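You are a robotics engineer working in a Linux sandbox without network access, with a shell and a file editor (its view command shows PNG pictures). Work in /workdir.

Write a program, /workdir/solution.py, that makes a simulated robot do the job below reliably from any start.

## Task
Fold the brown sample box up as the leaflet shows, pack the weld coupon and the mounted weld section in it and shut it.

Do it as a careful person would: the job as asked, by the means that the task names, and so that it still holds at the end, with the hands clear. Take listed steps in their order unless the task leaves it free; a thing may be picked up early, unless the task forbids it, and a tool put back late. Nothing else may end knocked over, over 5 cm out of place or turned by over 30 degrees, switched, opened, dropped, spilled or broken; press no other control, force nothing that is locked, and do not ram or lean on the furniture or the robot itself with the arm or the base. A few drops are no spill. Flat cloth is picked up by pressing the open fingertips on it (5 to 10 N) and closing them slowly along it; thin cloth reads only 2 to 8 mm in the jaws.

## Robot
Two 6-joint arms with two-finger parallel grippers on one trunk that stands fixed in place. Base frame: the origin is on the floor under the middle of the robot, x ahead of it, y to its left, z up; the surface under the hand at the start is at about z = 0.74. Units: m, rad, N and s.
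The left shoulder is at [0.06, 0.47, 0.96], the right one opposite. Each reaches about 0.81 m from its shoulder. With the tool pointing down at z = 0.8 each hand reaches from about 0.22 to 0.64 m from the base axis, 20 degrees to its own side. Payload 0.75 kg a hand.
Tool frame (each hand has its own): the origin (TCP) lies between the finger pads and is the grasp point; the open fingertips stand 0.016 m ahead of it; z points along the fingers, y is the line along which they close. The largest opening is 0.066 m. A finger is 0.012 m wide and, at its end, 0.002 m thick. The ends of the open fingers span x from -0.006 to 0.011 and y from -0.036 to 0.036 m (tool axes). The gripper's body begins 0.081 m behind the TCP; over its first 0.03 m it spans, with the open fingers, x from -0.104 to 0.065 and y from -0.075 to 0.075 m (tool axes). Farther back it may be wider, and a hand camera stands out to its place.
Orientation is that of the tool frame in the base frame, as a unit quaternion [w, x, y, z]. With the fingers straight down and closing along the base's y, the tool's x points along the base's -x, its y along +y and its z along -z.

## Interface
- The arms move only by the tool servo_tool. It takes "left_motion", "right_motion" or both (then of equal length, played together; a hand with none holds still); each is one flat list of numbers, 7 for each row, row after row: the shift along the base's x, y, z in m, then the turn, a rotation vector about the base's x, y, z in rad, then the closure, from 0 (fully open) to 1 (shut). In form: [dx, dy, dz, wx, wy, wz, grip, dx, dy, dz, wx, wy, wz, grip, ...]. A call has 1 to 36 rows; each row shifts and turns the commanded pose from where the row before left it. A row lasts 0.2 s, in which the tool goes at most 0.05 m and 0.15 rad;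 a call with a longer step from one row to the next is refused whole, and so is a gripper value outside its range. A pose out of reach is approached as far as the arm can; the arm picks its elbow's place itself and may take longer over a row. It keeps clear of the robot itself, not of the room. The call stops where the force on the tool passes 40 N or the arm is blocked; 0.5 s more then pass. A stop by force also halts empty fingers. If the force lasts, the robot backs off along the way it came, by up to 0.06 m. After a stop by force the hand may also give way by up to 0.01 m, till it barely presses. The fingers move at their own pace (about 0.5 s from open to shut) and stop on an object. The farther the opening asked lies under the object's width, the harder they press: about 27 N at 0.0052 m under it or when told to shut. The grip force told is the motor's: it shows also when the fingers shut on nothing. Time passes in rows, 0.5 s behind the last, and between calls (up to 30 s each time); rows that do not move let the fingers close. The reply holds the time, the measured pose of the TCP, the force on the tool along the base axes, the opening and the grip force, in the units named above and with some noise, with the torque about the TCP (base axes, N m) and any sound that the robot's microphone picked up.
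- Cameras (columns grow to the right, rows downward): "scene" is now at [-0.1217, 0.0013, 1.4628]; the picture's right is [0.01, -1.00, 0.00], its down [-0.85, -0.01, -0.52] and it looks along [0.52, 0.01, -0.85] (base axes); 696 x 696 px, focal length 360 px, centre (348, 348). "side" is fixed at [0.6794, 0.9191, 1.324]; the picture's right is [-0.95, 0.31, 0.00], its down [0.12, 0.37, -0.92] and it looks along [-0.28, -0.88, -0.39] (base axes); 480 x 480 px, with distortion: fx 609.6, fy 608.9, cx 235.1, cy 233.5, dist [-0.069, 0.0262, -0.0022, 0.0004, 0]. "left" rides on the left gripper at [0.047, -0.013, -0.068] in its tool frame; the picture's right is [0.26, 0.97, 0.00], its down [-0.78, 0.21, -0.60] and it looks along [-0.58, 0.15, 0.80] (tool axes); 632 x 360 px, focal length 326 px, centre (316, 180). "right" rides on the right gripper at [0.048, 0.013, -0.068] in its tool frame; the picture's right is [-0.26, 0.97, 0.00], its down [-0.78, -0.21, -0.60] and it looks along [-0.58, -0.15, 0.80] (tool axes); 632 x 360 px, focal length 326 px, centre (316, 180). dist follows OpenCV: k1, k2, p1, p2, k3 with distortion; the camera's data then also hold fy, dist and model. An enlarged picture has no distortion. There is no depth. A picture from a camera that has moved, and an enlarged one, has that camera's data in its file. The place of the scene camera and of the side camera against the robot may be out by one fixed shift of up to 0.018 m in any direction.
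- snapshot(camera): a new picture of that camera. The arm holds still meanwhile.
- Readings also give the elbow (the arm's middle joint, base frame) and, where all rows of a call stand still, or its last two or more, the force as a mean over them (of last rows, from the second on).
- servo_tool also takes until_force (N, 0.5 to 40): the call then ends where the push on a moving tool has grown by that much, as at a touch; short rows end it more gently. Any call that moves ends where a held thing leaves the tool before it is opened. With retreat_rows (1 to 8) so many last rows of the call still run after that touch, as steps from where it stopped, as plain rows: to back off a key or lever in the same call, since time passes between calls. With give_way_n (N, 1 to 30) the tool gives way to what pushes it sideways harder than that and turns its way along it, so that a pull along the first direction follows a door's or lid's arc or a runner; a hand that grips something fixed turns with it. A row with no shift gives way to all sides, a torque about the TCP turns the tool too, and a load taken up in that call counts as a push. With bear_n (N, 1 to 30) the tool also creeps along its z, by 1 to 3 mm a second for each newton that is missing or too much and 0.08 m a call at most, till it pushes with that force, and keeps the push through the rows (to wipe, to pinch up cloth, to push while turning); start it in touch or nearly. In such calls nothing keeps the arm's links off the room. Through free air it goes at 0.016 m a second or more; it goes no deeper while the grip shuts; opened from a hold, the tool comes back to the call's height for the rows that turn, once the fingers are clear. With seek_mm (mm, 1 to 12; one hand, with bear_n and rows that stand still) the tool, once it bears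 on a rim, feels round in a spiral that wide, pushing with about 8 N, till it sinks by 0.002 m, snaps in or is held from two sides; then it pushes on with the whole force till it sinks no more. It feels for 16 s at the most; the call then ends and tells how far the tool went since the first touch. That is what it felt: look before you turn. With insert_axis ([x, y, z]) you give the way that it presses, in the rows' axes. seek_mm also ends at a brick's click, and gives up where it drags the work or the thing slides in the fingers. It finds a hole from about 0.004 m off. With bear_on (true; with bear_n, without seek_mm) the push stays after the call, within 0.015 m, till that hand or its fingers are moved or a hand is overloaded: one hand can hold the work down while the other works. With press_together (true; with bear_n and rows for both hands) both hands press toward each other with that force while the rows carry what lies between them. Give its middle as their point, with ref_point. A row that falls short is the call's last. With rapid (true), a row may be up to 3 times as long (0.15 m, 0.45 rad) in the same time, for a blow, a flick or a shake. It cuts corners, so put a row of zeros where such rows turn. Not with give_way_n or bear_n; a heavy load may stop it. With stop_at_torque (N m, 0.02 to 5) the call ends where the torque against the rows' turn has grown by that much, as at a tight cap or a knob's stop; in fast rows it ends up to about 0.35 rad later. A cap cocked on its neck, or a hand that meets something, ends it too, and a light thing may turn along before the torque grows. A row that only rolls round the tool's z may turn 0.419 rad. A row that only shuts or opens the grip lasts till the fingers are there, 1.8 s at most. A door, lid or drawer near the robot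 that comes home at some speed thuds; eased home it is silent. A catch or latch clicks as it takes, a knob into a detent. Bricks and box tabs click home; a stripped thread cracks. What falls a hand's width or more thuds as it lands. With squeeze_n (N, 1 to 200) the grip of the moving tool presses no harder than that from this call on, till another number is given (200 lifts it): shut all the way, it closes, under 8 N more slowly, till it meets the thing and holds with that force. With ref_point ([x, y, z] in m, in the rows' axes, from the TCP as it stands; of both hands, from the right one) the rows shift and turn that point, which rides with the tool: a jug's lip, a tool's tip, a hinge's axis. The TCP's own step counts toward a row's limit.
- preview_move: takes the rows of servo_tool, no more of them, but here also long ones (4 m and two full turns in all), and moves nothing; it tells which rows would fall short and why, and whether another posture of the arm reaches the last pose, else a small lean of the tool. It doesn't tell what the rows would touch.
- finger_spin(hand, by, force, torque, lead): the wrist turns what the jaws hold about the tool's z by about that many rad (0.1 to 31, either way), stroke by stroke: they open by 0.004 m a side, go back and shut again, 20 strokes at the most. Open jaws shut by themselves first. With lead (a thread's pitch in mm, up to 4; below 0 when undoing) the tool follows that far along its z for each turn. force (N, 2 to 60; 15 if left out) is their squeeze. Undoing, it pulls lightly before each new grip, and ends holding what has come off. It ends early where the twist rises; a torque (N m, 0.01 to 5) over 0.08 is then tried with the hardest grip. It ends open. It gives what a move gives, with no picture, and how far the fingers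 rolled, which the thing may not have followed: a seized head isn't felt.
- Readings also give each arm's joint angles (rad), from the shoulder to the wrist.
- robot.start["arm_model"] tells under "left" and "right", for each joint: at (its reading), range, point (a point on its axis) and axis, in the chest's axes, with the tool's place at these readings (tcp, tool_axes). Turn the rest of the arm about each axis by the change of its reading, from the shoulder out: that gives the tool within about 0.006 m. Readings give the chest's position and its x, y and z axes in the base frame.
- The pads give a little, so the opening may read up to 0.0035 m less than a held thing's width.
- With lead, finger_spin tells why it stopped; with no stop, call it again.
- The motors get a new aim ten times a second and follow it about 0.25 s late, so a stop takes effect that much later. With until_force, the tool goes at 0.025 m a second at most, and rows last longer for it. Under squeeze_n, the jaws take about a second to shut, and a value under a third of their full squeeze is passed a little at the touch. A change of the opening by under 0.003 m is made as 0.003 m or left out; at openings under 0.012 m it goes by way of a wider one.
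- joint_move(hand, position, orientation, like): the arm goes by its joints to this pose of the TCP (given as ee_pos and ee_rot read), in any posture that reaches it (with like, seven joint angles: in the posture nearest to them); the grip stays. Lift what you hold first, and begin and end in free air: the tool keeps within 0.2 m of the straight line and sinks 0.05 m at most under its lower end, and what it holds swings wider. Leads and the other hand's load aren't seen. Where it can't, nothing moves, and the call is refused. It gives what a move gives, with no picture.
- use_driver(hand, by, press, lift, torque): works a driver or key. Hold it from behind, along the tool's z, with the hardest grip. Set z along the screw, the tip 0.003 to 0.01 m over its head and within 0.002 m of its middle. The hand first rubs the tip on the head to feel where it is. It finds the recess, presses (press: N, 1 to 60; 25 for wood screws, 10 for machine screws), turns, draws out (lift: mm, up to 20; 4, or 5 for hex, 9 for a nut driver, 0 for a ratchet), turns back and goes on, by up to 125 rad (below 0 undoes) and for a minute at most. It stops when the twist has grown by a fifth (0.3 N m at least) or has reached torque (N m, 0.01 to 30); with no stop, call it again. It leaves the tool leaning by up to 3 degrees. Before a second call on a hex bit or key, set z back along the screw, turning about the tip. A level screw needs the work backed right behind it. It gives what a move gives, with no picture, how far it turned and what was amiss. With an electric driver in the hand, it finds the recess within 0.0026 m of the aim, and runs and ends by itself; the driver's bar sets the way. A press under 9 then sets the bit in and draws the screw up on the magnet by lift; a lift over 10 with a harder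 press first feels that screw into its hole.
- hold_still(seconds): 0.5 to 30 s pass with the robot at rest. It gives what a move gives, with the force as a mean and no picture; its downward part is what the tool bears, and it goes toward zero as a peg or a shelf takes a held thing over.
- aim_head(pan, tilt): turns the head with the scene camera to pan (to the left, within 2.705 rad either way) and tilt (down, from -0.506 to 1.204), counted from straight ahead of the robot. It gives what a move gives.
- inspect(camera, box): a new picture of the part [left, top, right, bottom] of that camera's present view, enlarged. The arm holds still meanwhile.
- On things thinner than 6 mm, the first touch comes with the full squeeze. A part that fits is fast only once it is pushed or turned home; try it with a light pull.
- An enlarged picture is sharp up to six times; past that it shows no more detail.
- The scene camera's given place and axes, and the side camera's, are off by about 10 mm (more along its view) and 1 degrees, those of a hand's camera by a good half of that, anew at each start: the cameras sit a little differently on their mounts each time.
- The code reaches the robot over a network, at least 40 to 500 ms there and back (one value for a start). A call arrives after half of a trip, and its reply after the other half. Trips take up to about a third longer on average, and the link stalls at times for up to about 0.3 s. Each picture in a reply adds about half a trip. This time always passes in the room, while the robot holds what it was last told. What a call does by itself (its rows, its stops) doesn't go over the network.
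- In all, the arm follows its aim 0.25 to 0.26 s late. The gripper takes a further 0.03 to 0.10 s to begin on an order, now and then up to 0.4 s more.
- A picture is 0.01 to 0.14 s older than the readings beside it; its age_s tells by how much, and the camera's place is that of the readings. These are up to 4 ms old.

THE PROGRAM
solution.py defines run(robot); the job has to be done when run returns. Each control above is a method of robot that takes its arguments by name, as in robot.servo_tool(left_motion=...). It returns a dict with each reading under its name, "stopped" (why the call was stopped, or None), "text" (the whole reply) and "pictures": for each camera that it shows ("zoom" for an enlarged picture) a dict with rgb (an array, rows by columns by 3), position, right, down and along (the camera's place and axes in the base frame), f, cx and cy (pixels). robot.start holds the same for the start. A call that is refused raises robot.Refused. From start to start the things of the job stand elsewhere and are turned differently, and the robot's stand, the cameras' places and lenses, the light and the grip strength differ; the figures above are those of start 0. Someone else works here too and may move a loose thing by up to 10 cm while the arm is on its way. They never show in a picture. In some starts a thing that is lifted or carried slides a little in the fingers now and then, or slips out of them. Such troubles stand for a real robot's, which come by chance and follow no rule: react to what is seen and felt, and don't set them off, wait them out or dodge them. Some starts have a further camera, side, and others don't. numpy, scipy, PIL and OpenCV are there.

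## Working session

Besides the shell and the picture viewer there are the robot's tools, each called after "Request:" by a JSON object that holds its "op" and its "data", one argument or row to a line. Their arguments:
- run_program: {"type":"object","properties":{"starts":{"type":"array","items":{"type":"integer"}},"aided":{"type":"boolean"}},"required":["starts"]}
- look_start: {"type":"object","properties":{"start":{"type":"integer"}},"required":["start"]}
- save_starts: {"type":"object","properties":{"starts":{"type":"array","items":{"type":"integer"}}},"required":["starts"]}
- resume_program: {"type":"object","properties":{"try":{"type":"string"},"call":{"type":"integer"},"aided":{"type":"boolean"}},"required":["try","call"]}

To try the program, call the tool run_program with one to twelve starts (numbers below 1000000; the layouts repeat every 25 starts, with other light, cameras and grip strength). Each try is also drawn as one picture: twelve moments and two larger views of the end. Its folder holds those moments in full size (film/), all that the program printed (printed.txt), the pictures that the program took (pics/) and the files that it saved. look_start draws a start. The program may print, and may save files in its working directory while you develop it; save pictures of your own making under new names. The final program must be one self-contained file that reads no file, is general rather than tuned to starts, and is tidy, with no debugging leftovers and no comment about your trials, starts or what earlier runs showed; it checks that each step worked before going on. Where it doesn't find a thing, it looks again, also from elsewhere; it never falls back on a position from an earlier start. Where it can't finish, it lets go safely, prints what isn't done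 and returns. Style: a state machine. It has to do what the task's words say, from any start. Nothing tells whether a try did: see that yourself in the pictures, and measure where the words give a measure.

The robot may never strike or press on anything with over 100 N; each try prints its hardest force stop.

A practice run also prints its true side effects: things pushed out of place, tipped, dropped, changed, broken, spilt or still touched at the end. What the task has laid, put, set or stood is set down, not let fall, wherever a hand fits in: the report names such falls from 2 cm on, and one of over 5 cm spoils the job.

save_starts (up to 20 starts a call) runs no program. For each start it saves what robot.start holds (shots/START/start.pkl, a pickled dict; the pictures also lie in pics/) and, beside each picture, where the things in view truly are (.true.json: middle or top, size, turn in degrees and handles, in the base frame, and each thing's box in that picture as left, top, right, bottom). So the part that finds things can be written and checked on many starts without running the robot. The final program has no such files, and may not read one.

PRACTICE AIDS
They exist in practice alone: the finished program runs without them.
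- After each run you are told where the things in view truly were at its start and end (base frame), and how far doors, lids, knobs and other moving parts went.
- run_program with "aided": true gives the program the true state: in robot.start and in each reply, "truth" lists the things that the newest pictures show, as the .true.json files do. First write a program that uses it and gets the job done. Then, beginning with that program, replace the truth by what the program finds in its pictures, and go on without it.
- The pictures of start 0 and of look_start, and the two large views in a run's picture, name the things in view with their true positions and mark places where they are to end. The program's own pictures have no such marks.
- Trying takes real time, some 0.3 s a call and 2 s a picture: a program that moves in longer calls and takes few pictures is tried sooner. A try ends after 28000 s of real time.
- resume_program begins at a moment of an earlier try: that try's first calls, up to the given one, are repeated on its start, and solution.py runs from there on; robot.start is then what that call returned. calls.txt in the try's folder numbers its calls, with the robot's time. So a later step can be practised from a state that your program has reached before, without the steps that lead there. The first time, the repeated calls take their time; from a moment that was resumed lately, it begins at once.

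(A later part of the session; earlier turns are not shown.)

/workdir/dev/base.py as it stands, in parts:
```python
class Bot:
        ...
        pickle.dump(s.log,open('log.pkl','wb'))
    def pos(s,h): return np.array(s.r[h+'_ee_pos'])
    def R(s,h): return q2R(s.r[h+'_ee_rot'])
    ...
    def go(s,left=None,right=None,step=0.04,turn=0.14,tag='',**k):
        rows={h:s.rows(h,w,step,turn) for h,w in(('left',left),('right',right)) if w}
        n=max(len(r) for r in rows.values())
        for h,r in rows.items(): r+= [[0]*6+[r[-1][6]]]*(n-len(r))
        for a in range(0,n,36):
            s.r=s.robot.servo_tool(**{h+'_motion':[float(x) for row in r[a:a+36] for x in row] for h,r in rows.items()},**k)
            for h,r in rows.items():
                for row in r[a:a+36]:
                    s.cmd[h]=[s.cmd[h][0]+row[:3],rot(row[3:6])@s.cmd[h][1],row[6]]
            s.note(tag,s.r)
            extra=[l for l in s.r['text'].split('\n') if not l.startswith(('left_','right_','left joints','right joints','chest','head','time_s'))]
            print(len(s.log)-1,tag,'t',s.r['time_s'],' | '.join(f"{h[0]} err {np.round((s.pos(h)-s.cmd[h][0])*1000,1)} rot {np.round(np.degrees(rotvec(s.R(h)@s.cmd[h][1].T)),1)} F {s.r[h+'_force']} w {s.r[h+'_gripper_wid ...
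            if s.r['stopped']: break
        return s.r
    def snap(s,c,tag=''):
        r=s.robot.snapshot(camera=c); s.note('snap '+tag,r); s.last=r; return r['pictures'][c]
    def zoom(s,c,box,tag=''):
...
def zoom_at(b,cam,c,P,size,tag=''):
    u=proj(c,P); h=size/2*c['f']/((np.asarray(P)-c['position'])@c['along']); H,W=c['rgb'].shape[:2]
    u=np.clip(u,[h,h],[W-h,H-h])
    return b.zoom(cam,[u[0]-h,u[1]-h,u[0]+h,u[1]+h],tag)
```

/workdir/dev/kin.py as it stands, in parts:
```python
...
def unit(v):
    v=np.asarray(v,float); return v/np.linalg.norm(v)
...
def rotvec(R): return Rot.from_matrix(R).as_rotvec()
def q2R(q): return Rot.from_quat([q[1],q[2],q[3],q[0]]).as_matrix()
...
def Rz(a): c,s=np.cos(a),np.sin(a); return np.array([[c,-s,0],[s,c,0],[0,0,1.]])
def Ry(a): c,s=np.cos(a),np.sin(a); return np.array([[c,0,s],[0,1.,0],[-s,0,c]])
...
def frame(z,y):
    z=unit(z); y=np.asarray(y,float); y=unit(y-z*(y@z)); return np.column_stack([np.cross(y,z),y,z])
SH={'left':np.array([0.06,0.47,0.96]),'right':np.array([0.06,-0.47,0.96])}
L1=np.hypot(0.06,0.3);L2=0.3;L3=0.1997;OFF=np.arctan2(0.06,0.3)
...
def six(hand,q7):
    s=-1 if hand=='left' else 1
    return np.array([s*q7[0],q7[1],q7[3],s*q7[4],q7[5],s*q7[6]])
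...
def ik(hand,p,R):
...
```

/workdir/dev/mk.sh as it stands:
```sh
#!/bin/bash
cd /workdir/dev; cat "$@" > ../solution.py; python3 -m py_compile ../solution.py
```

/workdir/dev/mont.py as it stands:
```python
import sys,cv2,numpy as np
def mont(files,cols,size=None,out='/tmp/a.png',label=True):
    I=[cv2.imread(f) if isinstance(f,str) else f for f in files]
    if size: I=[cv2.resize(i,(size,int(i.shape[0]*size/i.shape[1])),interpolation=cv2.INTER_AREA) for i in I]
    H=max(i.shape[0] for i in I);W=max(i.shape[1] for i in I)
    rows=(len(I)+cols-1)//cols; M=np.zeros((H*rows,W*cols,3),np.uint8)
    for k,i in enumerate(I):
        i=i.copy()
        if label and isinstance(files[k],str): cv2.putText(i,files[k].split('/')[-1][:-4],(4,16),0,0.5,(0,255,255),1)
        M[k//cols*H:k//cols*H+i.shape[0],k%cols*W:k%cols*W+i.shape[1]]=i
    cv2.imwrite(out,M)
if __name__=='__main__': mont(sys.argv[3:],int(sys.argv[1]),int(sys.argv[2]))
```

View /tmp/a.png

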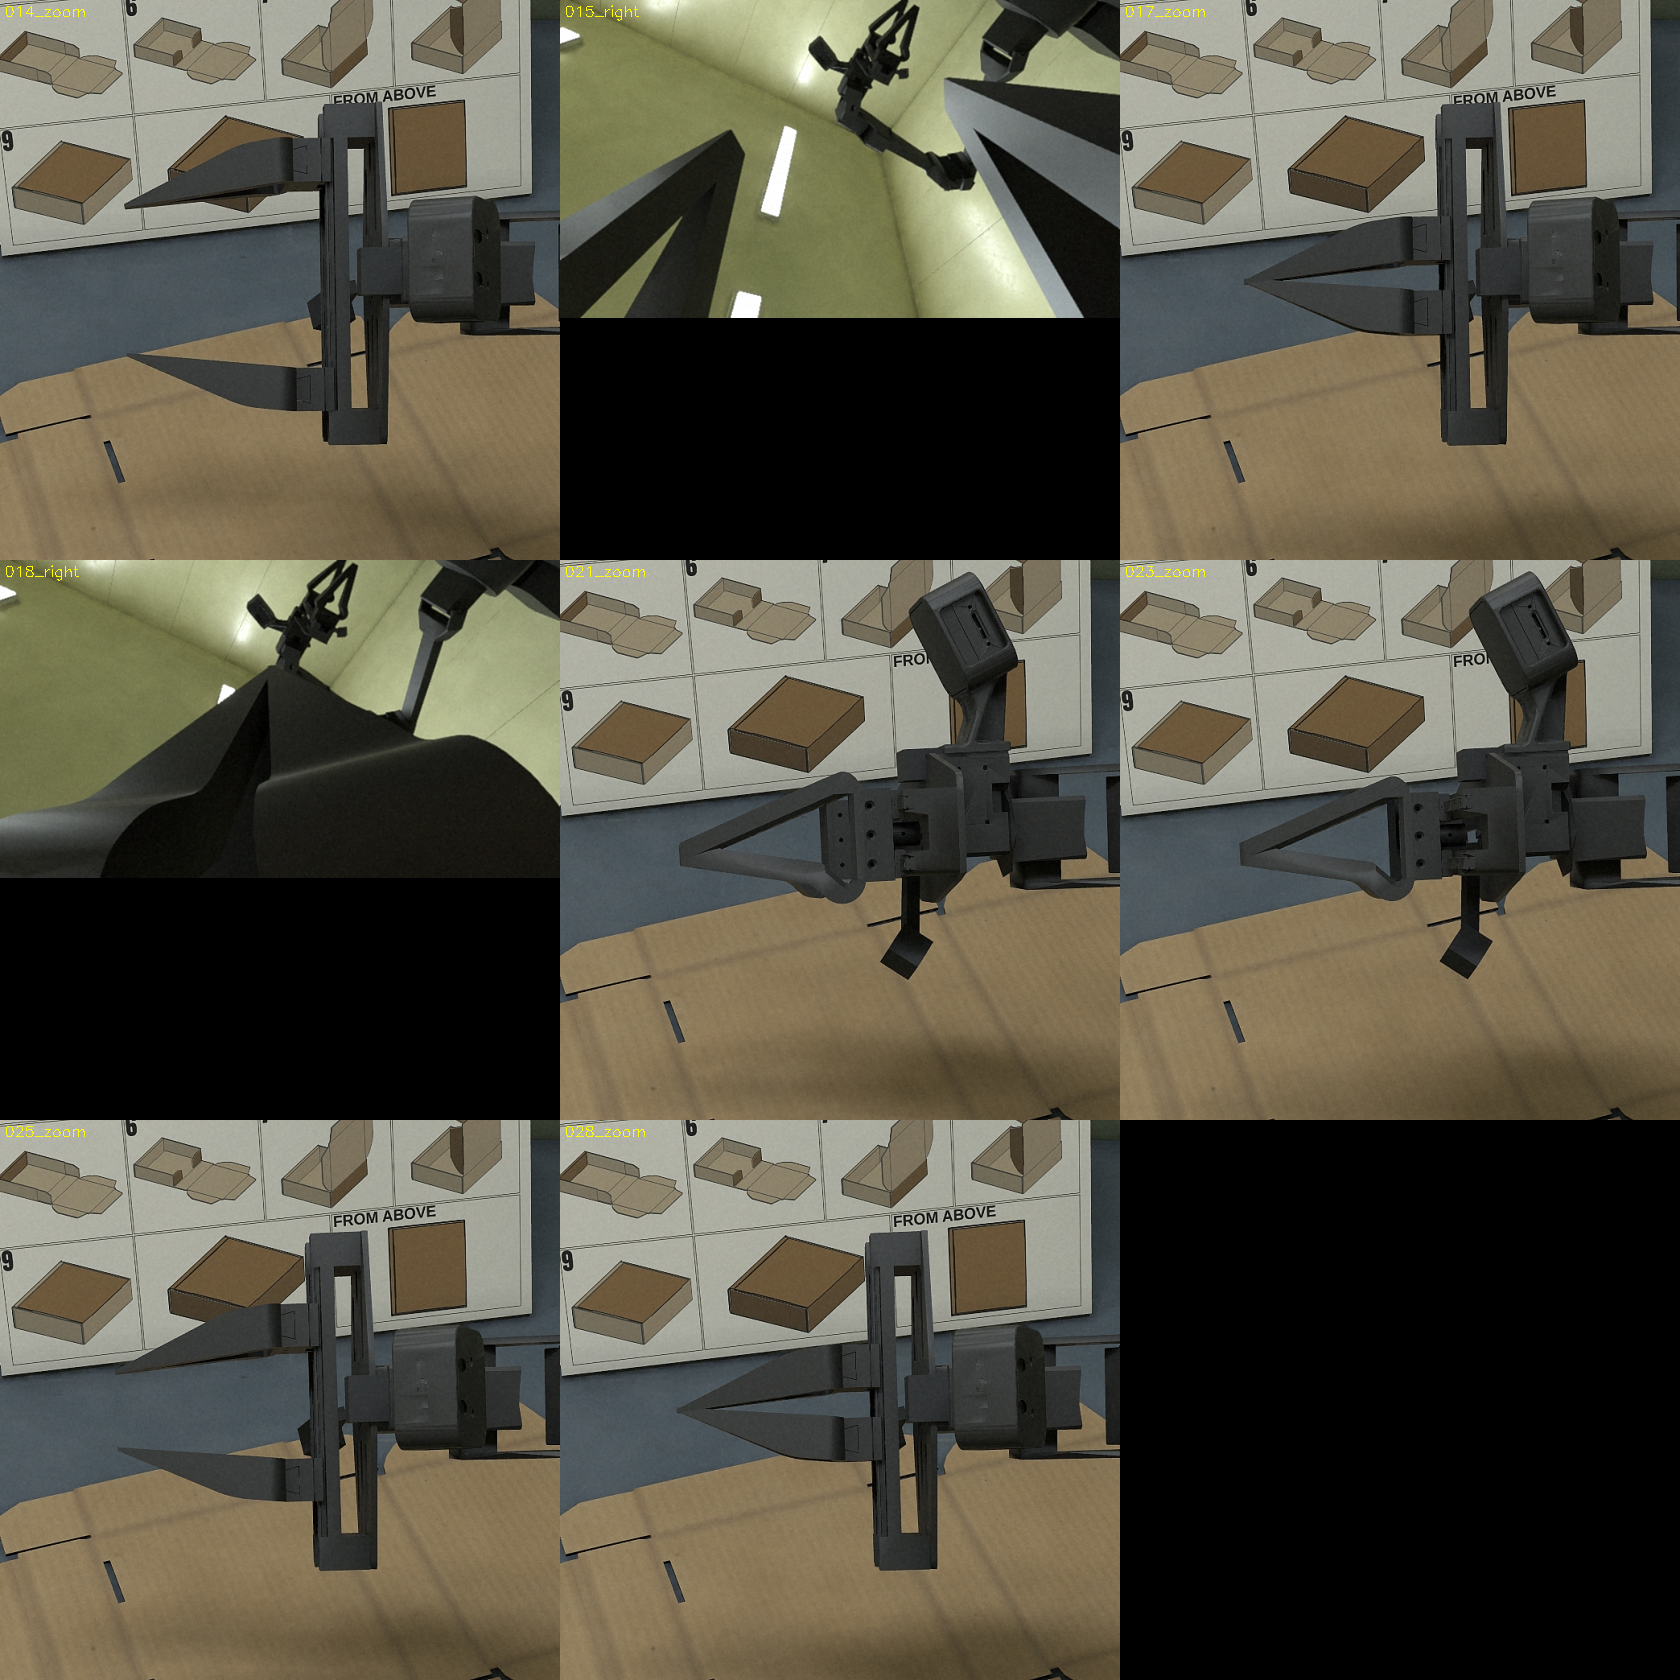

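```bash
cd /workdir/dev; cat > tools.py <<'E'
from kin import *
import glob
def load(f):
    c={k:(np.array(v) if isinstance(v,list) else v) for k,v in json.load(open(f[:-4]+'.json')).items()}
    c['rgb']=cv2.imread(f)[:,:,::-1].copy(); return c
def proj(c,P):
    d=np.asarray(P,float)-c['position']; z=d@c['along']
    return np.stack([c['cx']+c['f']*(d@c['right'])/z,c['cy']+c.get('fy',c['f'])*(d@c['down'])/z],-1)
E
python3 - <<'E'
from tools import *
cs=[load(f'../runs/004_start16/pics/{i:03d}_zoom.png') for i in range(6,12)]+[load('../runs/003_start16/pics/008_zoom.png')]
R=Rz(np.radians(-162.1));c0=np.array([0.466,-0.05,0.7428])
s=3.0
Y,X=np.meshgrid(np.arange(-220,360,1/s),np.arange(-170,170,1/s))
P=np.stack([X,Y,0*X],-1)/1000@R.T+c0
acc=np.zeros(P.shape);W=np.zeros(P.shape[:2])
for k,c in enumerate(cs):
    u=proj(c,P).astype(np.float32)-0.5
    I=cv2.remap(c['rgb'],u[...,0],u[...,1],cv2.INTER_CUBIC)
    w=np.clip(np.minimum(u,695-u).min(-1),0,30)*(1 if k<6 else 1e-3)
    acc+=I*w[...,None];W+=w
I=(acc/np.maximum(W,1e-9)[...,None]*1.6).clip(0,255).astype(np.uint8)
cv2.imwrite('/tmp/rect.png',I[:,:,::-1])
E
```

```text
(no output)
```

View /tmp/rect.png

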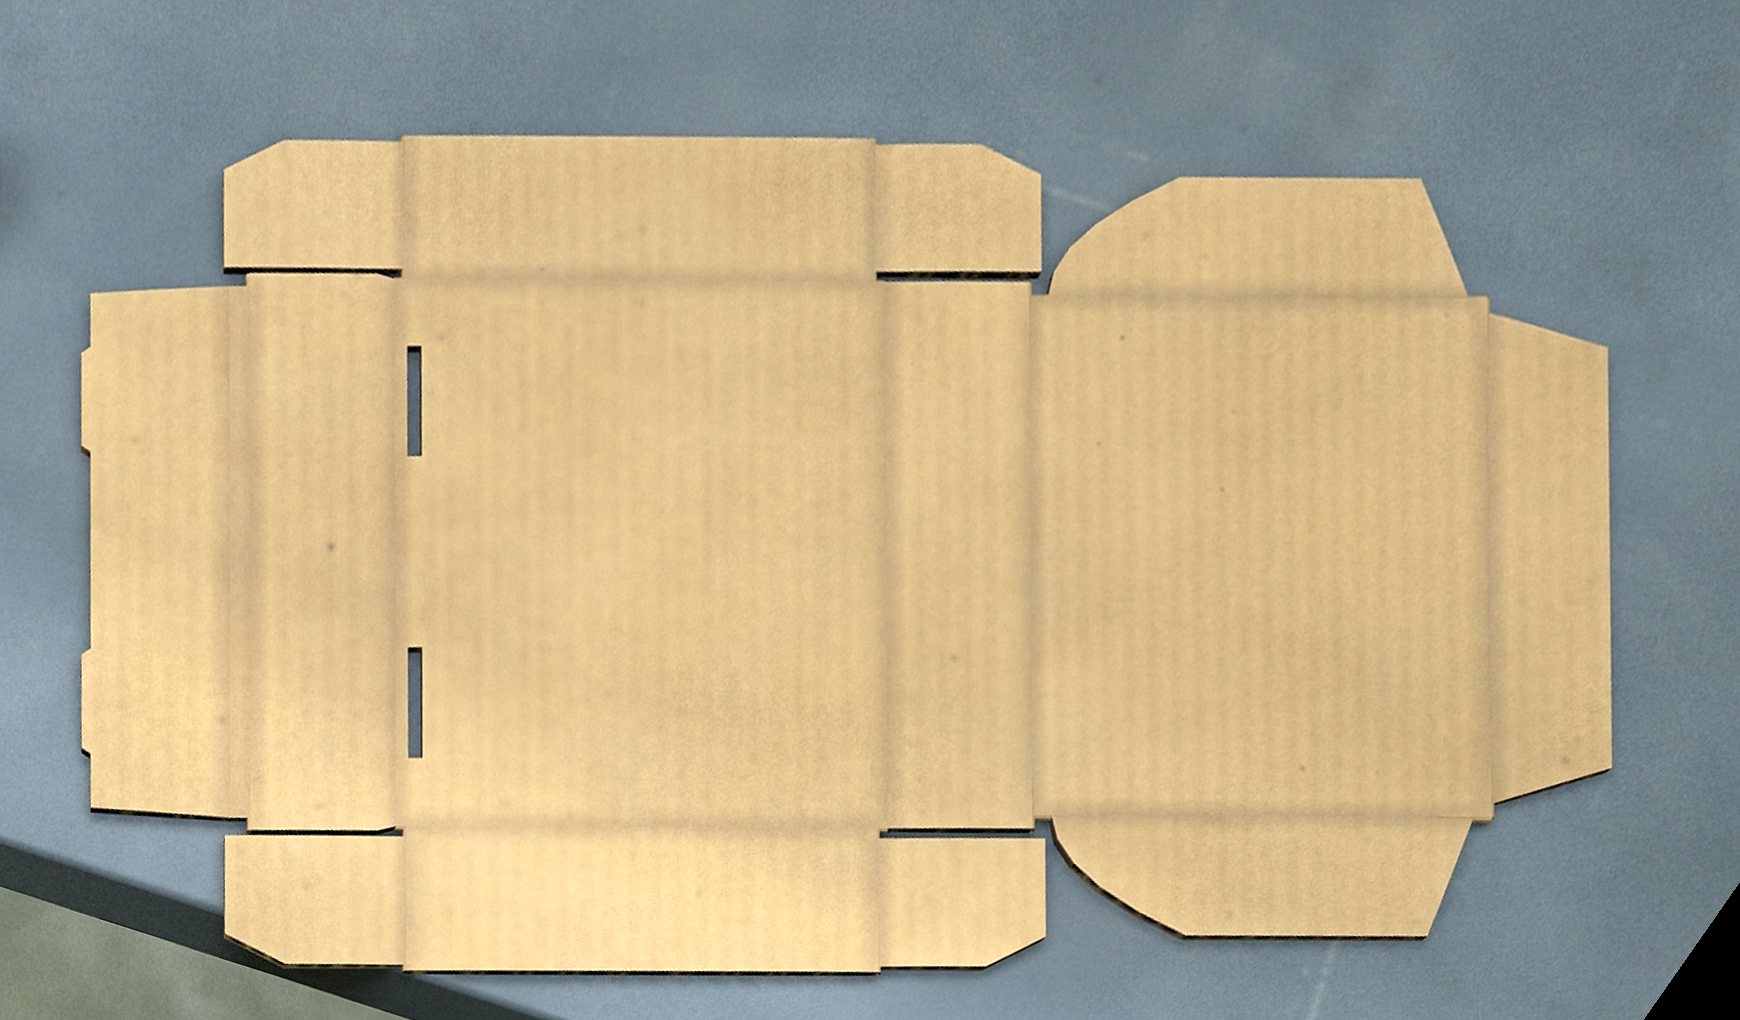

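```bash
cd /workdir/dev; cat >> base.py <<'E'
SHORT={'right side':'Rs','left side':'Ls','right front ear':'Rfe','left front ear':'Lfe','right back ear':'Rbe','left back ear':'Lbe','front wall':'fw','wall top':'wt','inner wall':'iw','back wall':'bw','lid':'lid','right lid wing':'Rw','left lid wing':'Lw','lid flap':'fl'}
def truth(r):
    T={t['name']:t for t in r.get('truth',[])}
    a={SHORT[n[17:]]:t['now'] for n,t in T.items() if 'now' in t and n[17:] in SHORT}
    return T,a
def show(r,tag=''):
    T,a=truth(r); b=T.get('brown sample box')
    print('   T',tag,b and (b['centre'],b['yaw'],b['tilt']),{k:v for k,v in a.items() if abs(v)>0.6},'unseen',[v for v in SHORT.values() if v not in a])
def boxframe(r):
    T,a=truth(r); b=T['brown sample box']; R=Rz(np.radians(b['yaw'])); c=np.array(b['centre']); c[2]=0.74
    return (lambda x,y,z=0: c+R@np.array([x,y,z])/1000),R
TIP=0.016
def tcp(P,R): return np.asarray(P)-R[:,2]*TIP
E
cat > e2.py <<'E'
def run(robot):
    b=Bot(robot); B,RB=boxframe(b.r)
    up=np.array([0,0,1.])
    Rr=frame(-up+0.6*unit([0.5,0.85,0]),[-0.85,0.5,0])
    t=np.radians(45); Rl=frame(-up*np.cos(t)+RB[:,1]*np.sin(t),-RB[:,0]*-1)
    if Rl[2,0]>0: Rl=Rl@Rz(np.pi)
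    print(ik('left',tcp(B(0,-200,0),Rl),Rl),ik('right',tcp(B(0,0,0),Rr),Rr))
    b.go(right=[(tcp(B(0,0,40),Rr),Rr,1),(None,None)],left=[(tcp(B(0,-205,40),Rl),Rl,1),(None,None)])
    sc=b.snap('scene')
    for z in (20,10,5,0,-5,-10,-15):
        b.go(right=[(tcp(B(0,0,z),Rr),Rr),(None,None),(None,None)],left=[(tcp(B(0,-205,max(z,-5)),Rl),Rl),(None,None),(None,None)],step=0.01,tag=f'z{z}')
    zoom_at(b,'scene',sc,B(0,-150,0),0.3)
    sd=b.snap('side'); b.snap('scene')
    for y in (-195,-185,-178,-172):
        b.go(left=[(tcp(B(0,y,-5),Rl),Rl),(None,None),(None,None)],step=0.005,tag=f'y{y}'); show(b.r)
    zoom_at(b,'side',sd,B(0,-150,0),0.2); b.snap('scene')
    for y,z in ((-172,0),(-172,5),(-171,10),(-169,15),(-165,20),(-160,25),(-150,30),(-140,35)):
        b.go(left=[(tcp(B(0,y,z),Rl),Rl),(None,None),(None,None)],step=0.005,tag=f'y{y} z{z}'); show(b.r)
        if z in(10,20,35): zoom_at(b,'side',sd,B(0,-150,0),0.2); b.snap('scene')
    b.go(left=[(tcp(B(0,-205,35),Rl),Rl),(None,None),(None,None)],step=0.01,tag=f'back'); show(b.r)
E
./mk.sh kin.py base.py e2.py
```

```text
(no output)
```

Request:
{"op": "run_program", "data": {
  "starts": [10],
  "aided": true
}}

```text
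start 10: the program ran to its end; ended at 37 s after 33 calls; force stops 1, the hardest at 40 N; side effects: sample box is still touched; picture: runs/005_start10/film.png
truly, at the start (base frame, m): brown sample box middle [0.433, -0.084, 0.741], turned 180.0 degrees; weld coupon middle [0.434, 0.28, 0.749], turned 43.0 degrees; brown sample box inside top [0.433, -0.085, 0.743], turned 180.0 degrees; mounted weld section middle [0.581, 0.296, 0.749], turned -99.0 degrees; brown sample box right side middle [0.317, -0.084, 0.741], turned to 0.0 degrees (shut 90.0, open 0.0); brown sample box right back ear middle [0.318, -0.189, 0.741], turned to 0.0 degrees (shut 90.0, open 0.0); brown sample box right front ear middle [0.318, 0.024, 0.741], turned to -0.0 degrees (shut 90.0, open 0.0); brown sample box back wall middle [0.433, -0.19, 0.741], turned to -0.0 degrees (shut 90.0, open 0.0); brown sample box front wall middle [0.433, 0.022, 0.741], turned to -0.0 degrees (shut 90.0, open 0.0); brown sample box wall top middle [0.433, 0.049, 0.741], turned to -0.0 degrees (shut 90.0, open 0.0); brown sample box inner wall middle [0.433, 0.076, 0.741], turned to 0.0 degrees (shut 90.0, open 0.0); brown sample box right lid wing middle [0.328, -0.293, 0.741], turned to 0.0 degrees (shut 90.0, open 0.0); brown sample box left side middle [0.549, -0.084, 0.741], turned to 0.0 degrees (shut 90.0, open 0.0); brown sample box lid middle [0.433, -0.29, 0.741], turned to 0.0 degrees (shut 90.0, open 0.0); brown sample box left back ear middle [0.549, -0.189, 0.741], turned to 0.0 degrees (shut 90.0, open 0.0); brown sample box left front ear middle [0.549, 0.024, 0.741], turned to -0.0 degrees (shut 90.0, open 0.0)
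truly, at the end (base frame, m): brown sample box middle [0.439, -0.077, 0.741], turned 180.0 degrees; weld coupon middle [0.434, 0.28, 0.749], turned 43.0 degrees; brown sample box inside top [0.439, -0.079, 0.743], turned 180.0 degrees; mounted weld section middle [0.581, 0.296, 0.749], turned -99.0 degrees; brown sample box inner wall middle [0.44, 0.083, 0.742], turned to -0.0 degrees (shut 90.0, open 0.0); brown sample box wall top middle [0.44, 0.056, 0.742], turned to -0.0 degrees (shut 90.0, open 0.0); brown sample box back wall middle [0.439, -0.183, 0.742], turned to 0.0 degrees (shut 90.0, open 0.0); brown sample box right side middle [0.324, -0.077, 0.742], turned to 0.1 degrees (shut 90.0, open 0.0); brown sample box front wall middle [0.44, 0.028, 0.742], turned to 0.0 degrees (shut 90.0, open 0.0); brown sample box left side middle [0.555, -0.078, 0.742], turned to 0.0 degrees (shut 90.0, open 0.0); brown sample box right back ear middle [0.323, -0.182, 0.742], turned to 0.0 degrees (shut 90.0, open 0.0); brown sample box right front ear middle [0.324, 0.031, 0.742], turned to -0.0 degrees (shut 90.0, open 0.0); brown sample box left back ear middle [0.554, -0.183, 0.742], turned to 0.0 degrees (shut 90.0, open 0.0); brown sample box left front ear middle [0.555, 0.03, 0.742], turned to -0.0 degrees (shut 90.0, open 0.0); brown sample box lid middle [0.438, -0.284, 0.742], turned to -0.0 degrees (shut 90.0, open 0.0); brown sample box right lid wing middle [0.333, -0.286, 0.742], turned to 0.0 degrees (shut 90.0, open 0.0)
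truly, parts that move: brown sample box right side turns from 90 (shut) to 0 (open) degrees: 0 at the start, 0 to 0.1 on the way, 0.1 at the end; brown sample box right back ear turns from 90 (shut) to 0 (open) degrees: 0 at the start, 0 to 0 on the way, 0 at the end; brown sample box right front ear turns from 90 (shut) to 0 (open) degrees: -0 at the start, -0 to -0 on the way, -0 at the end; brown sample box back wall turns from 90 (shut) to 0 (open) degrees: -0 at the start, -0 to 0.1 on the way, 0 at the end; brown sample box front wall turns from 90 (shut) to 0 (open) degrees: -0 at the start, -0 to -0 on the way, 0 at the end; brown sample box wall top turns from 90 (shut) to 0 (open) degrees: -0 at the start, -0 to -0 on the way, -0 at the end; brown sample box inner wall turns from 90 (shut) to 0 (open) degrees: 0 at the start, 0 to 0 on the way, -0 at the end; brown sample box right lid wing turns from 90 (shut) to 0 (open) degrees: 0 at the start, 0 to 0 on the way, 0 at the end
sed its limit at 40 N (the readings are from after the stop); the commanded pose is now the measured one']
   T  ([0.439, -0.078, 0.741], 180.0, 0) {} unseen ['Lw', 'fl']
14 y-185 t 17.1 l err [-5.2 12.1 13.4] rot [-1.   1.6 -0.5] F [-2.8, 1.6, 1.7] w 0.0  ['stops so far: 1, the hardest at 40 N']
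   T  ([0.439, -0.077, 0.741], 180.0, 0) {} unseen ['Lw', 'fl']
15 y-178 t 18.6 l err [-4.  11.8 14.7] rot [-1.1  1.2 -0.4] F [-3.8, 1.6, 1.9] w 0.0  ['stops so far: 1, the hardest at 40 N']
   T  ([0.439, -0.077, 0.741], 180.0, 0) {} unseen ['Lw', 'fl']
16 y-172 t 20.1 l err [-3.8 12.4 13.8] rot [-1.1  1.4 -0.3] F [-3.6, 2.2, 2.1] w 0.0  ['stops so far: 1, the hardest at 40 N']
   T  ([0.439, -0.077, 0.741], 180.0, 0) {} unseen ['Lw', 'fl']
19 y-172 z0 t 22.1 l err [-4.6 12.8  8.1] rot [-0.7  1.7 -0.3] F [-0.3, 0.4, -1.1] w 0.0  ['stops so far: 1, the hardest at 40 N']
   T  ([0.439, -0.077, 0.741], 180.0, 0) {} unseen ['Lw', 'fl']
20 y-172 z5 t 23.4 l err [-5.4 13.7  2.2] rot [-0.3  2.1 -0.3] F [2.7, -0.8, -3.7] w 0.0  ['stops so far: 1, the hardest at 40 N']
   T  ([0.439, -0.077, 0.741], 180.0, 0) {} unseen ['Lw', 'fl']
21 y-171 z10 t 24.9 l err [-4.7 13.9  2.1] rot [-0.3  2.  -0.1] F [2.5, -1.5, -4.7] w 0.0  ['stops so far: 1, the hardest at 40 N']
   T  ([0.439, -0.077, 0.741], 180.0, 0) {} unseen ['Lw', 'fl']
24 y-169 z15 t 27.1 l err [-6.  14.4 -0. ] rot [-0.3  2.4 -0.2] F [0.8, -0.6, -3.6] w 0.0  ['stops so far: 1, the hardest at 40 N']
   T  ([0.439, -0.077, 0.741], 180.0, 0) {} unseen ['Lw', 'fl']
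25 y-165 z20 t 28.6 l err [-7.1 15.4 -0.3] rot [-0.1  2.6 -0.2] F [-0.5, 0.0, -2.4] w 0.0  ['stops so far: 1, the hardest at 40 N']
   T  ([0.439, -0.077, 0.741], 180.0, 0) {} unseen ['Lw', 'fl']
28 y-160 z25 t 30.7 l err [-7.1 14.5 -0.3] rot [-0.2  2.5 -0.2] F [0.5, -0.1, -3.7] w 0.0  ['stops so far: 1, the hardest at 40 N']
   T  ([0.439, -0.077, 0.741], 180.0, 0) {} unseen ['Lw', 'fl']
29 y-150 z30 t 32.4 l err [-7.9 14.7 -0.3] rot [-0.2  2.6 -0.3] F [0.2, 0.2, -4.2] w 0.0  ['stops so far: 1, the hardest at 40 N']
   T  ([0.439, -0.077, 0.741], 180.0, 0) {} unseen ['Lw', 'fl']
30 y-140 z35 t 34.1 l err [-7.5 14.9 -0.2] rot [-0.2  2.5 -0.4] F [0.3, -0.2, -3.0] w 0.0  ['stops so far: 1, the hardest at 40 N']
   T  ([0.439, -0.077, 0.741], 180.0, 0) {} unseen ['Lw', 'fl']
33 back t 37.3 l err [-4.2 11.1  4.4] rot [-0.7  2.1 -0.6] F [4.1, -2.2, -4.0] w 0.0  ['stops so far: 1, the hardest at 40 N']
   T  ([0.439, -0.077, 0.741], 180.0, 0) {} unseen ['Lw', 'fl']
```

```bash
cd /workdir; head -14 runs/005_start10/printed.txt | cut -c1-330; python3 dev/mont.py 3 520 $(ls runs/005_start10/pics/*zoom.png | head -3)
```

```text
[-0.49525171  0.75745405  1.76451381 -1.35396302  0.6906846   2.21088203] [ 0.74195958  0.6851775   1.75594709  0.70617996  0.23424712 -0.94928847]
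1  t 3.5 l err [-5.8  1.5  0.7] rot [-0.1  1.2 -0.4] F [-4.5, 2.1, 2.3] w 0.0 | r err [-2.2  0.3  4.5] rot [0.8 0.9 0.6] F [0.3, 0.0, 2.3] w 0.0  
3 z20 t 5.3 l err [-6.9  1.2  1. ] rot [-0.2  1.4 -0.7] F [-2.9, 2.4, 1.2] w 0.0 | r err [-2.2  0.2  5.2] rot [0.9 0.8 0.5] F [1.3, 0.5, 1.8] w 0.0  
4 z10 t 6.6 l err [-7.   2.   1.8] rot [-0.3  1.3 -0.8] F [-3.8, 1.5, 3.4] w 0.0 | r err [-2.9 -0.2  4.5] rot [0.8 0.9 0.6] F [-0.3, 1.0, 2.4] w 0.0  
5 z5 t 8.0 l err [-6.3  2.   1.8] rot [-0.3  1.3 -0.8] F [-5.0, 3.0, 2.9] w 0.0 | r err [-3.4 -0.7  4.1] rot [0.7 1.  0.6] F [-0.7, -0.4, 1.9] w 0.0  
6 z0 t 9.4 l err [-5.8  1.5  6.6] rot [-0.7  1.4 -0.7] F [-11.2, 9.8, 15.7] w 0.0 | r err [-2.2  0.1  8.8] rot [1.1 0.6 0.5] F [-2.6, -3.3, 9.1] w 0.0  
7 z-5 t 10.7 l err [-5.5  1.6 11.4] rot [-1.1  1.5 -0.7] F [-16.1, 14.8, 24.6] w 0.0 | r err [-0.9  1.2 13.2] rot [1.5 0.2 0.4] F [-4.8, -5.8, 15.8] w 0.0  
8 z-10 t 12.0 l err [-5.4  1.6 11.4] rot [-1.1  1.5 -0.7] F [-15.6, 14.2, 23.9] w 0.0 | r err [ 0.8  2.9 18.1] rot [ 1.8 -0.2  0.4] F [-6.8, -7.5, 18.8] w 0.0  
9 z-15 t 13.3 l err [-5.3  1.5 11.4] rot [-1.1  1.5 -0.7] F [-15.9, 13.9, 24.0] w 0.0 | r err [ 2.4  4.2 23.2] rot [ 2.3 -0.4  0.3] F [-8.3, -8.9, 23.9] w 0.0  
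13 y-195 t 15.6 l err [-4.1 10.1 11.8] rot [-1.1  1.6 -0.4] F [0.2, -1.2, 0.6] w 0.0 stopped in row 3 (left hand): the force on the tool passed its limit at 40 N (the readings are from after the stop); the commanded pose is now the measured one ['stops so far: 1, the hardest at 40 N', 'stopped in row 3 (left hand): the force on 
   T  ([0.439, -0.078, 0.741], 180.0, 0) {} unseen ['Lw', 'fl']
14 y-185 t 17.1 l err [-5.2 12.1 13.4] rot [-1.   1.6 -0.5] F [-2.8, 1.6, 1.7] w 0.0  ['stops so far: 1, the hardest at 40 N']
   T  ([0.439, -0.077, 0.741], 180.0, 0) {} unseen ['Lw', 'fl']
15 y-178 t 18.6 l err [-4.  11.8 14.7] rot [-1.1  1.2 -0.4] F [-3.8, 1.6, 1.9] w 0.0  ['stops so far: 1, the hardest at 40 N']
```

View /tmp/a.png

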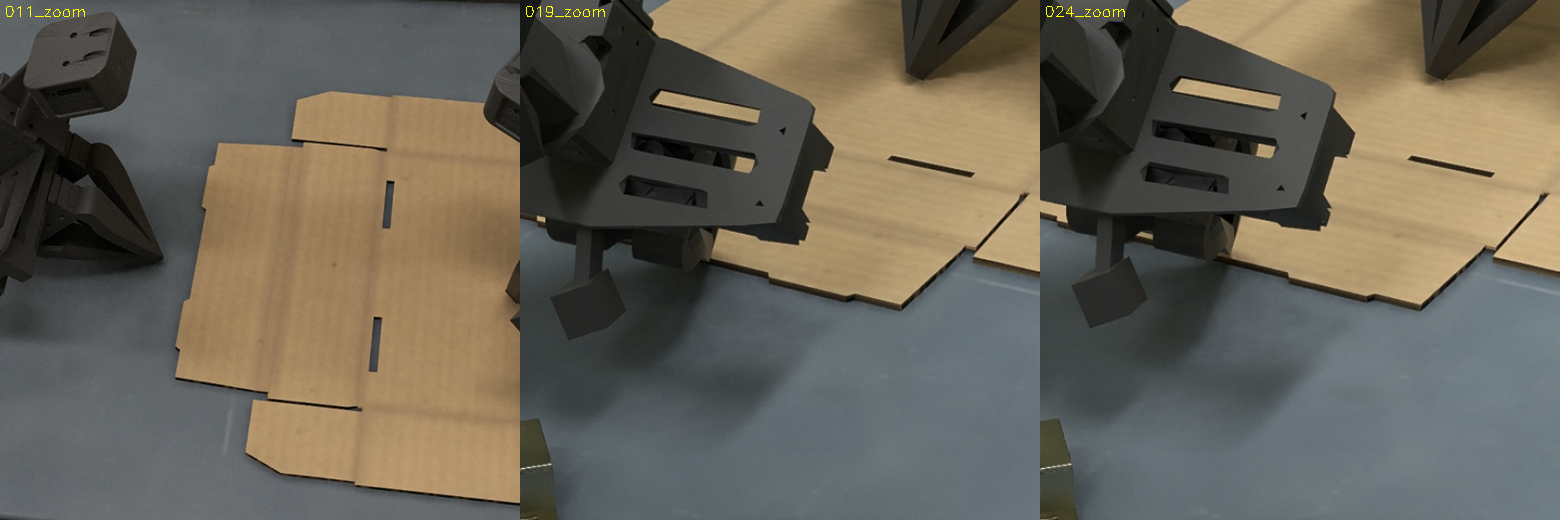

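```bash
cd /workdir/dev; cat >> kin.py <<'E'
def ik_near(hand,p,R,ref):
    q=ik(hand,p,R)
    if q is None: return None
    c=[q,q*[1,1,1,1,-1,1]+[0,0,0,np.pi,0,np.pi]]
    c=[(x+np.pi)%(2*np.pi)-np.pi for x in c]
    return min(c,key=lambda x:np.abs(x-ref)[3:].sum())
def axes(hand,q):
    A=Rz(q[0]); e=SH[hand]+A@Ry(q[1]+OFF)@[0,0,L1]
    B=A@Ry(q[1]+q[2]); w=e+B@[0,0,L2]; C=B@Rz(q[3]); D=C@Ry(q[4])
    return np.array([A[:,2],A[:,1],A[:,1],B[:,2],C[:,1],D[:,2]]),np.array([SH[hand],SH[hand],e,w,w,w])
def jac(hand,q,P):
    a,o=axes(hand,q); return np.vstack([np.cross(a,P-o).T,a.T])
E
python3 - <<'E'
from tools import *
np.set_printoptions(precision=2,suppress=True,linewidth=160)
X=[];Y=[]
for run,n in(('004_start16',17),('005_start10',10)):
  L=pickle.load(open(f'../runs/{run}/log.pkl','rb'))
  for d in L[1:n]:
    if 'left_ee_pos' not in d: continue
    for h in SH:
        q=six(h,d[h+'_joint angles']); p=np.array(d[h+'_ee_pos'])
        qm=ik_near(h,p,q2R(d[h+'_ee_rot']),q)
        qc=ik_near(h,*d['cmd'][h][:2],q)
        tau=jac(h,q,p).T@np.r_[d[h+'_force'],d[h+'_moment']]
        if run[2]=='5': print(h[0],(qm-qc)*1000,tau)
E
```

```text
l [  1.74  -5.84  10.85   8.42  18.12 -11.88] [-0.64 -0.31  1.23  0.25  0.69 -0.03]
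r [ -6.33 -11.03   3.39  54.67  21.64 -54.32] [-0.06 -1.16 -0.72  0.03 -0.11 -0.02]
l [  1.3   -5.87  10.56  13.98  22.59 -14.33] [-0.21  0.18  1.17  0.36  0.53  0.01]
r [ -6.11 -13.62   6.53  58.05  20.18 -56.7 ] [-0.21 -1.05 -0.91 -0.02 -0.21 -0.06]
l [ 3.93 -7.8  13.43 12.36 25.81 -9.37] [-0.84 -0.79  0.79  0.21  0.9   0.03]
r [ -6.1  -13.38   8.69  60.56  21.43 -61.18] [ 0.6  -1.23 -0.78  0.02  0.06 -0.08]
l [  4.7   -6.56  10.65  15.19  26.49 -11.97] [-0.64 -0.17  1.61  0.43  0.88 -0.  ]
r [ -6.41 -13.66  10.58  61.22  22.51 -62.21] [ 0.27 -0.7  -0.1  -0.07  0.21 -0.09]
l [  5.83 -16.83  13.14  16.47  31.68 -19.7 ] [-0.12 -4.48  2.01  0.49  2.3  -0.09]
r [ -6.86 -23.4   12.4   63.1   22.41 -63.11] [-0.14 -3.83 -0.89  0.03  0.16 -0.03]
l [  8.89 -26.85  16.24  18.89  40.4  -24.37] [ 0.05 -7.32  2.57  0.64  3.5  -0.13]
r [ -6.71 -32.14  14.54  72.06  19.48 -70.89] [-0.18 -6.71 -1.56  0.05  0.24 -0.06]
l [  8.99 -26.68  15.83  19.22  40.52 -24.7 ] [ 0.01 -7.15  2.43  0.61  3.4  -0.1 ]
r [ -6.55 -40.33  11.97  65.08  21.68 -63.84] [-0.06 -7.77 -1.39  0.06  0.46 -0.05]
l [  8.89 -26.43  15.22  19.55  40.54 -25.24] [-0.26 -7.14  2.49  0.6   3.59 -0.11]
r [ -7.4  -49.73  11.56  65.63  24.11 -62.  ] [ -0.04 -10.1   -2.11   0.15   0.46  -0.01]
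```

```bash
cd /workdir/dev; python3 - <<'E'
s=open('base.py').read()
s=s.replace("""            print(len(s.log)-1,tag,""","""            if s.r['stopped']:
                for h in rows:
                    if 'commanded pose is now the measured' in s.r['stopped']: s.cmd[h][:2]=s.pos(h),s.R(h)
            print(len(s.log)-1,tag,""")
s=s.replace(""",s.r['stopped'] or '',extra or '')""",""",[e for e in extra if not e.startswith('stops so far')] or '')""")
s=s.replace("""f"{h[0]} err {np.round((s.pos(h)-s.cmd[h][0])*1000,1)} rot {np.round(np.degrees(rotvec(s.R(h)@s.cmd[h][1].T)),1)} F {s.r[h+'_force']} w {s.r[h+'_gripper_width']}\"""","""f"{h[0]} {s.where(h)} err {np.round((s.pos(h)-s.cmd[h][0])*1000,1)} rot {np.round(np.degrees(rotvec(s.R(h)@s.cmd[h][1].T)),1)} F {s.r[h+'_force']} w {s.r[h+'_gripper_width']}\"""")
s=s.replace("    def pos(s,h)","    def where(s,h): return ''\n    def pos(s,h)")
s='''import builtins
_LOG=open('out.txt','w')
def print(*a): builtins.print(*a,file=_LOG,flush=True)
np.set_printoptions(precision=3,suppress=True,linewidth=200)
'''+s
s=s.replace(""",'unseen',[v for v in SHORT.values() if v not in a])""",""",'unseen',','.join(v for v in SHORT.values() if v not in a))""")
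open('base.py','w').write(s)
E
cat > e2.py <<'E'
def run(robot):
    b=Bot(robot); B,RB=boxframe(b.r)
    up=np.array([0,0,1.])
    Rr=frame(-up+0.6*unit([0.5,0.85,0]),[-0.85,0.5,0])
    t=np.radians(50); Rl=frame(-up*np.cos(t)+RB[:,1]*np.sin(t),up)
    if Rl[0,0]>0: Rl=Rl@Rz(np.pi)
    low=np.array([0,-0.034*np.sign(Rl[2,1]),TIP])
    off={'left':low,'right':np.array([0,0,TIP])}
    b.where=lambda h: np.round(RB.T@(b.pos(h)+b.R(h)@off[h]-B(0,0,0))*1000,1)
    L=lambda y,z:(B(0,y,z)-Rl@low,Rl,0)
    print(ik('left',*L(-200,0)[:2]),ik('right',tcp(B(0,0,0),Rr),Rr))
    W=(None,None)
    b.go(right=[(tcp(B(0,30,40),Rr),Rr,1),W],left=[L(-200,40),W])
    sc=b.snap('scene')
    b.go(right=[(tcp(B(0,30,10),Rr),Rr,1),W],left=[L(-195,12),W],step=0.01)
    b.go(right=[(tcp(B(0,30,-4),Rr),Rr,1),W],step=0.005)
    z=12
    for i in range(12):
        z0=b.where('left')[2]; z-=2
        b.go(left=[L(-195,z),W],tag=f'z{z}')
        if b.r['left_force'][2]>7: break
    b.snap('left');zoom_at(b,'scene',sc,B(0,-170,10),0.15); b.snap('scene')
    for y in range(-192,-165,3):
        if b.r['left_force'][2]>9: z+=1.5
        b.go(left=[L(y,z),W],tag=f'y{y} z{z}'); show(b.r)
    b.snap('left');zoom_at(b,'scene',sc,B(0,-170,10),0.15); b.snap('scene')
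    for i in range(12):
        z+=3;y+=1+i*0.3
        b.go(left=[L(y,z),W],tag=f'y{y} z{z}'); show(b.r)
        if i%4==3: zoom_at(b,'scene',sc,B(0,-170,10),0.15); b.snap('scene')
    b.go(left=[L(-205,z),W,W],step=0.01,tag=f'back'); show(b.r)
E
./mk.sh kin.py base.py e2.py
```

```text
(no output)
```

Request:
{"op": "run_program", "data": {
  "starts": [10],
  "aided": true
}}

```text
start 10: the program ran to its end; ended at 44 s after 45 calls; force stops 0; side effects: sample box is still touched; picture: runs/006_start10/film.png
truly, at the start (base frame, m): brown sample box middle [0.433, -0.084, 0.741], turned 180.0 degrees; weld coupon middle [0.434, 0.28, 0.749], turned 43.0 degrees; brown sample box inside top [0.433, -0.085, 0.743], turned 180.0 degrees; mounted weld section middle [0.581, 0.296, 0.749], turned -99.0 degrees; brown sample box right side middle [0.317, -0.084, 0.741], turned to 0.0 degrees (shut 90.0, open 0.0); brown sample box right back ear middle [0.318, -0.189, 0.741], turned to 0.0 degrees (shut 90.0, open 0.0); brown sample box right front ear middle [0.318, 0.024, 0.741], turned to -0.0 degrees (shut 90.0, open 0.0); brown sample box back wall middle [0.433, -0.19, 0.741], turned to -0.0 degrees (shut 90.0, open 0.0); brown sample box front wall middle [0.433, 0.022, 0.741], turned to -0.0 degrees (shut 90.0, open 0.0); brown sample box wall top middle [0.433, 0.049, 0.741], turned to -0.0 degrees (shut 90.0, open 0.0); brown sample box inner wall middle [0.433, 0.076, 0.741], turned to 0.0 degrees (shut 90.0, open 0.0); brown sample box right lid wing middle [0.328, -0.293, 0.741], turned to 0.0 degrees (shut 90.0, open 0.0); brown sample box left side middle [0.549, -0.084, 0.741], turned to 0.0 degrees (shut 90.0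, open 0.0); brown sample box lid middle [0.433, -0.29, 0.741], turned to 0.0 degrees (shut 90.0, open 0.0); brown sample box left back ear middle [0.549, -0.189, 0.741], turned to 0.0 degrees (shut 90.0, open 0.0); brown sample box left front ear middle [0.549, 0.024, 0.741], turned to -0.0 degrees (shut 90.0, open 0.0)
truly, at the end (base frame, m): brown sample box middle [0.444, -0.089, 0.741], turned 178.0 degrees; weld coupon middle [0.434, 0.28, 0.749], turned 43.0 degrees; brown sample box inside top [0.444, -0.091, 0.743], turned 178.0 degrees; mounted weld section middle [0.581, 0.296, 0.749], turned -99.0 degrees; brown sample box back wall middle [0.44, -0.195, 0.741], turned to 0.1 degrees (shut 90.0, open 0.0); brown sample box inner wall middle [0.451, 0.071, 0.742], turned to 0.5 degrees (shut 90.0, open 0.0); brown sample box wall top middle [0.45, 0.044, 0.742], turned to 0.4 degrees (shut 90.0, open 0.0); brown sample box right side middle [0.328, -0.085, 0.742], turned to 0.0 degrees (shut 90.0, open 0.0); brown sample box front wall middle [0.448, 0.016, 0.742], turned to 0.0 degrees (shut 90.0, open 0.0); brown sample box right back ear middle [0.324, -0.19, 0.742], turned to 0.0 degrees (shut 90.0, open 0.0); brown sample box left side middle [0.56, -0.094, 0.742], turned to 0.0 degrees (shut 90.0, open 0.0); brown sample box left back ear middle [0.555, -0.199, 0.742], turned to 0.0 degrees (shut 90.0, open 0.0); brown sample box right front ear middle [0.333, 0.023, 0.742], turned to -0.0 degrees (shut 90.0, open 0.0); brown sample box lid middle [0.435, -0.296, 0.742], turned to -0.0 degrees (shut 90.0, open 0.0); brown sample box left front ear middle [0.564, 0.013, 0.742], turned to -0.0 degrees (shut 90.0, open 0.0); brown sample box right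 lid wing middle [0.33, -0.294, 0.742], turned to 0.0 degrees (shut 90.0, open 0.0)
truly, parts that move: brown sample box right side turns from 90 (shut) to 0 (open) degrees: 0 at the start, 0 to 0 on the way, 0 at the end; brown sample box right back ear turns from 90 (shut) to 0 (open) degrees: 0 at the start, 0 to 0 on the way, 0 at the end; brown sample box right front ear turns from 90 (shut) to 0 (open) degrees: -0 at the start, -0 to -0 on the way, -0 at the end; brown sample box back wall turns from 90 (shut) to 0 (open) degrees: -0 at the start, -0 to 0.1 on the way, 0.1 at the end; brown sample box front wall turns from 90 (shut) to 0 (open) degrees: -0 at the start, -0 to 3.2 on the way, 0 at the end; brown sample box wall top turns from 90 (shut) to 0 (open) degrees: -0 at the start, -0 to 4.3 on the way, 0.4 at the end; brown sample box inner wall turns from 90 (shut) to 0 (open) degrees: 0 at the start, 0 to 4.1 on the way, 0.5 at the end; brown sample box right lid wing turns from 90 (shut) to 0 (open) degrees: 0 at the start, 0 to 0 on the way, 0 at the end
```

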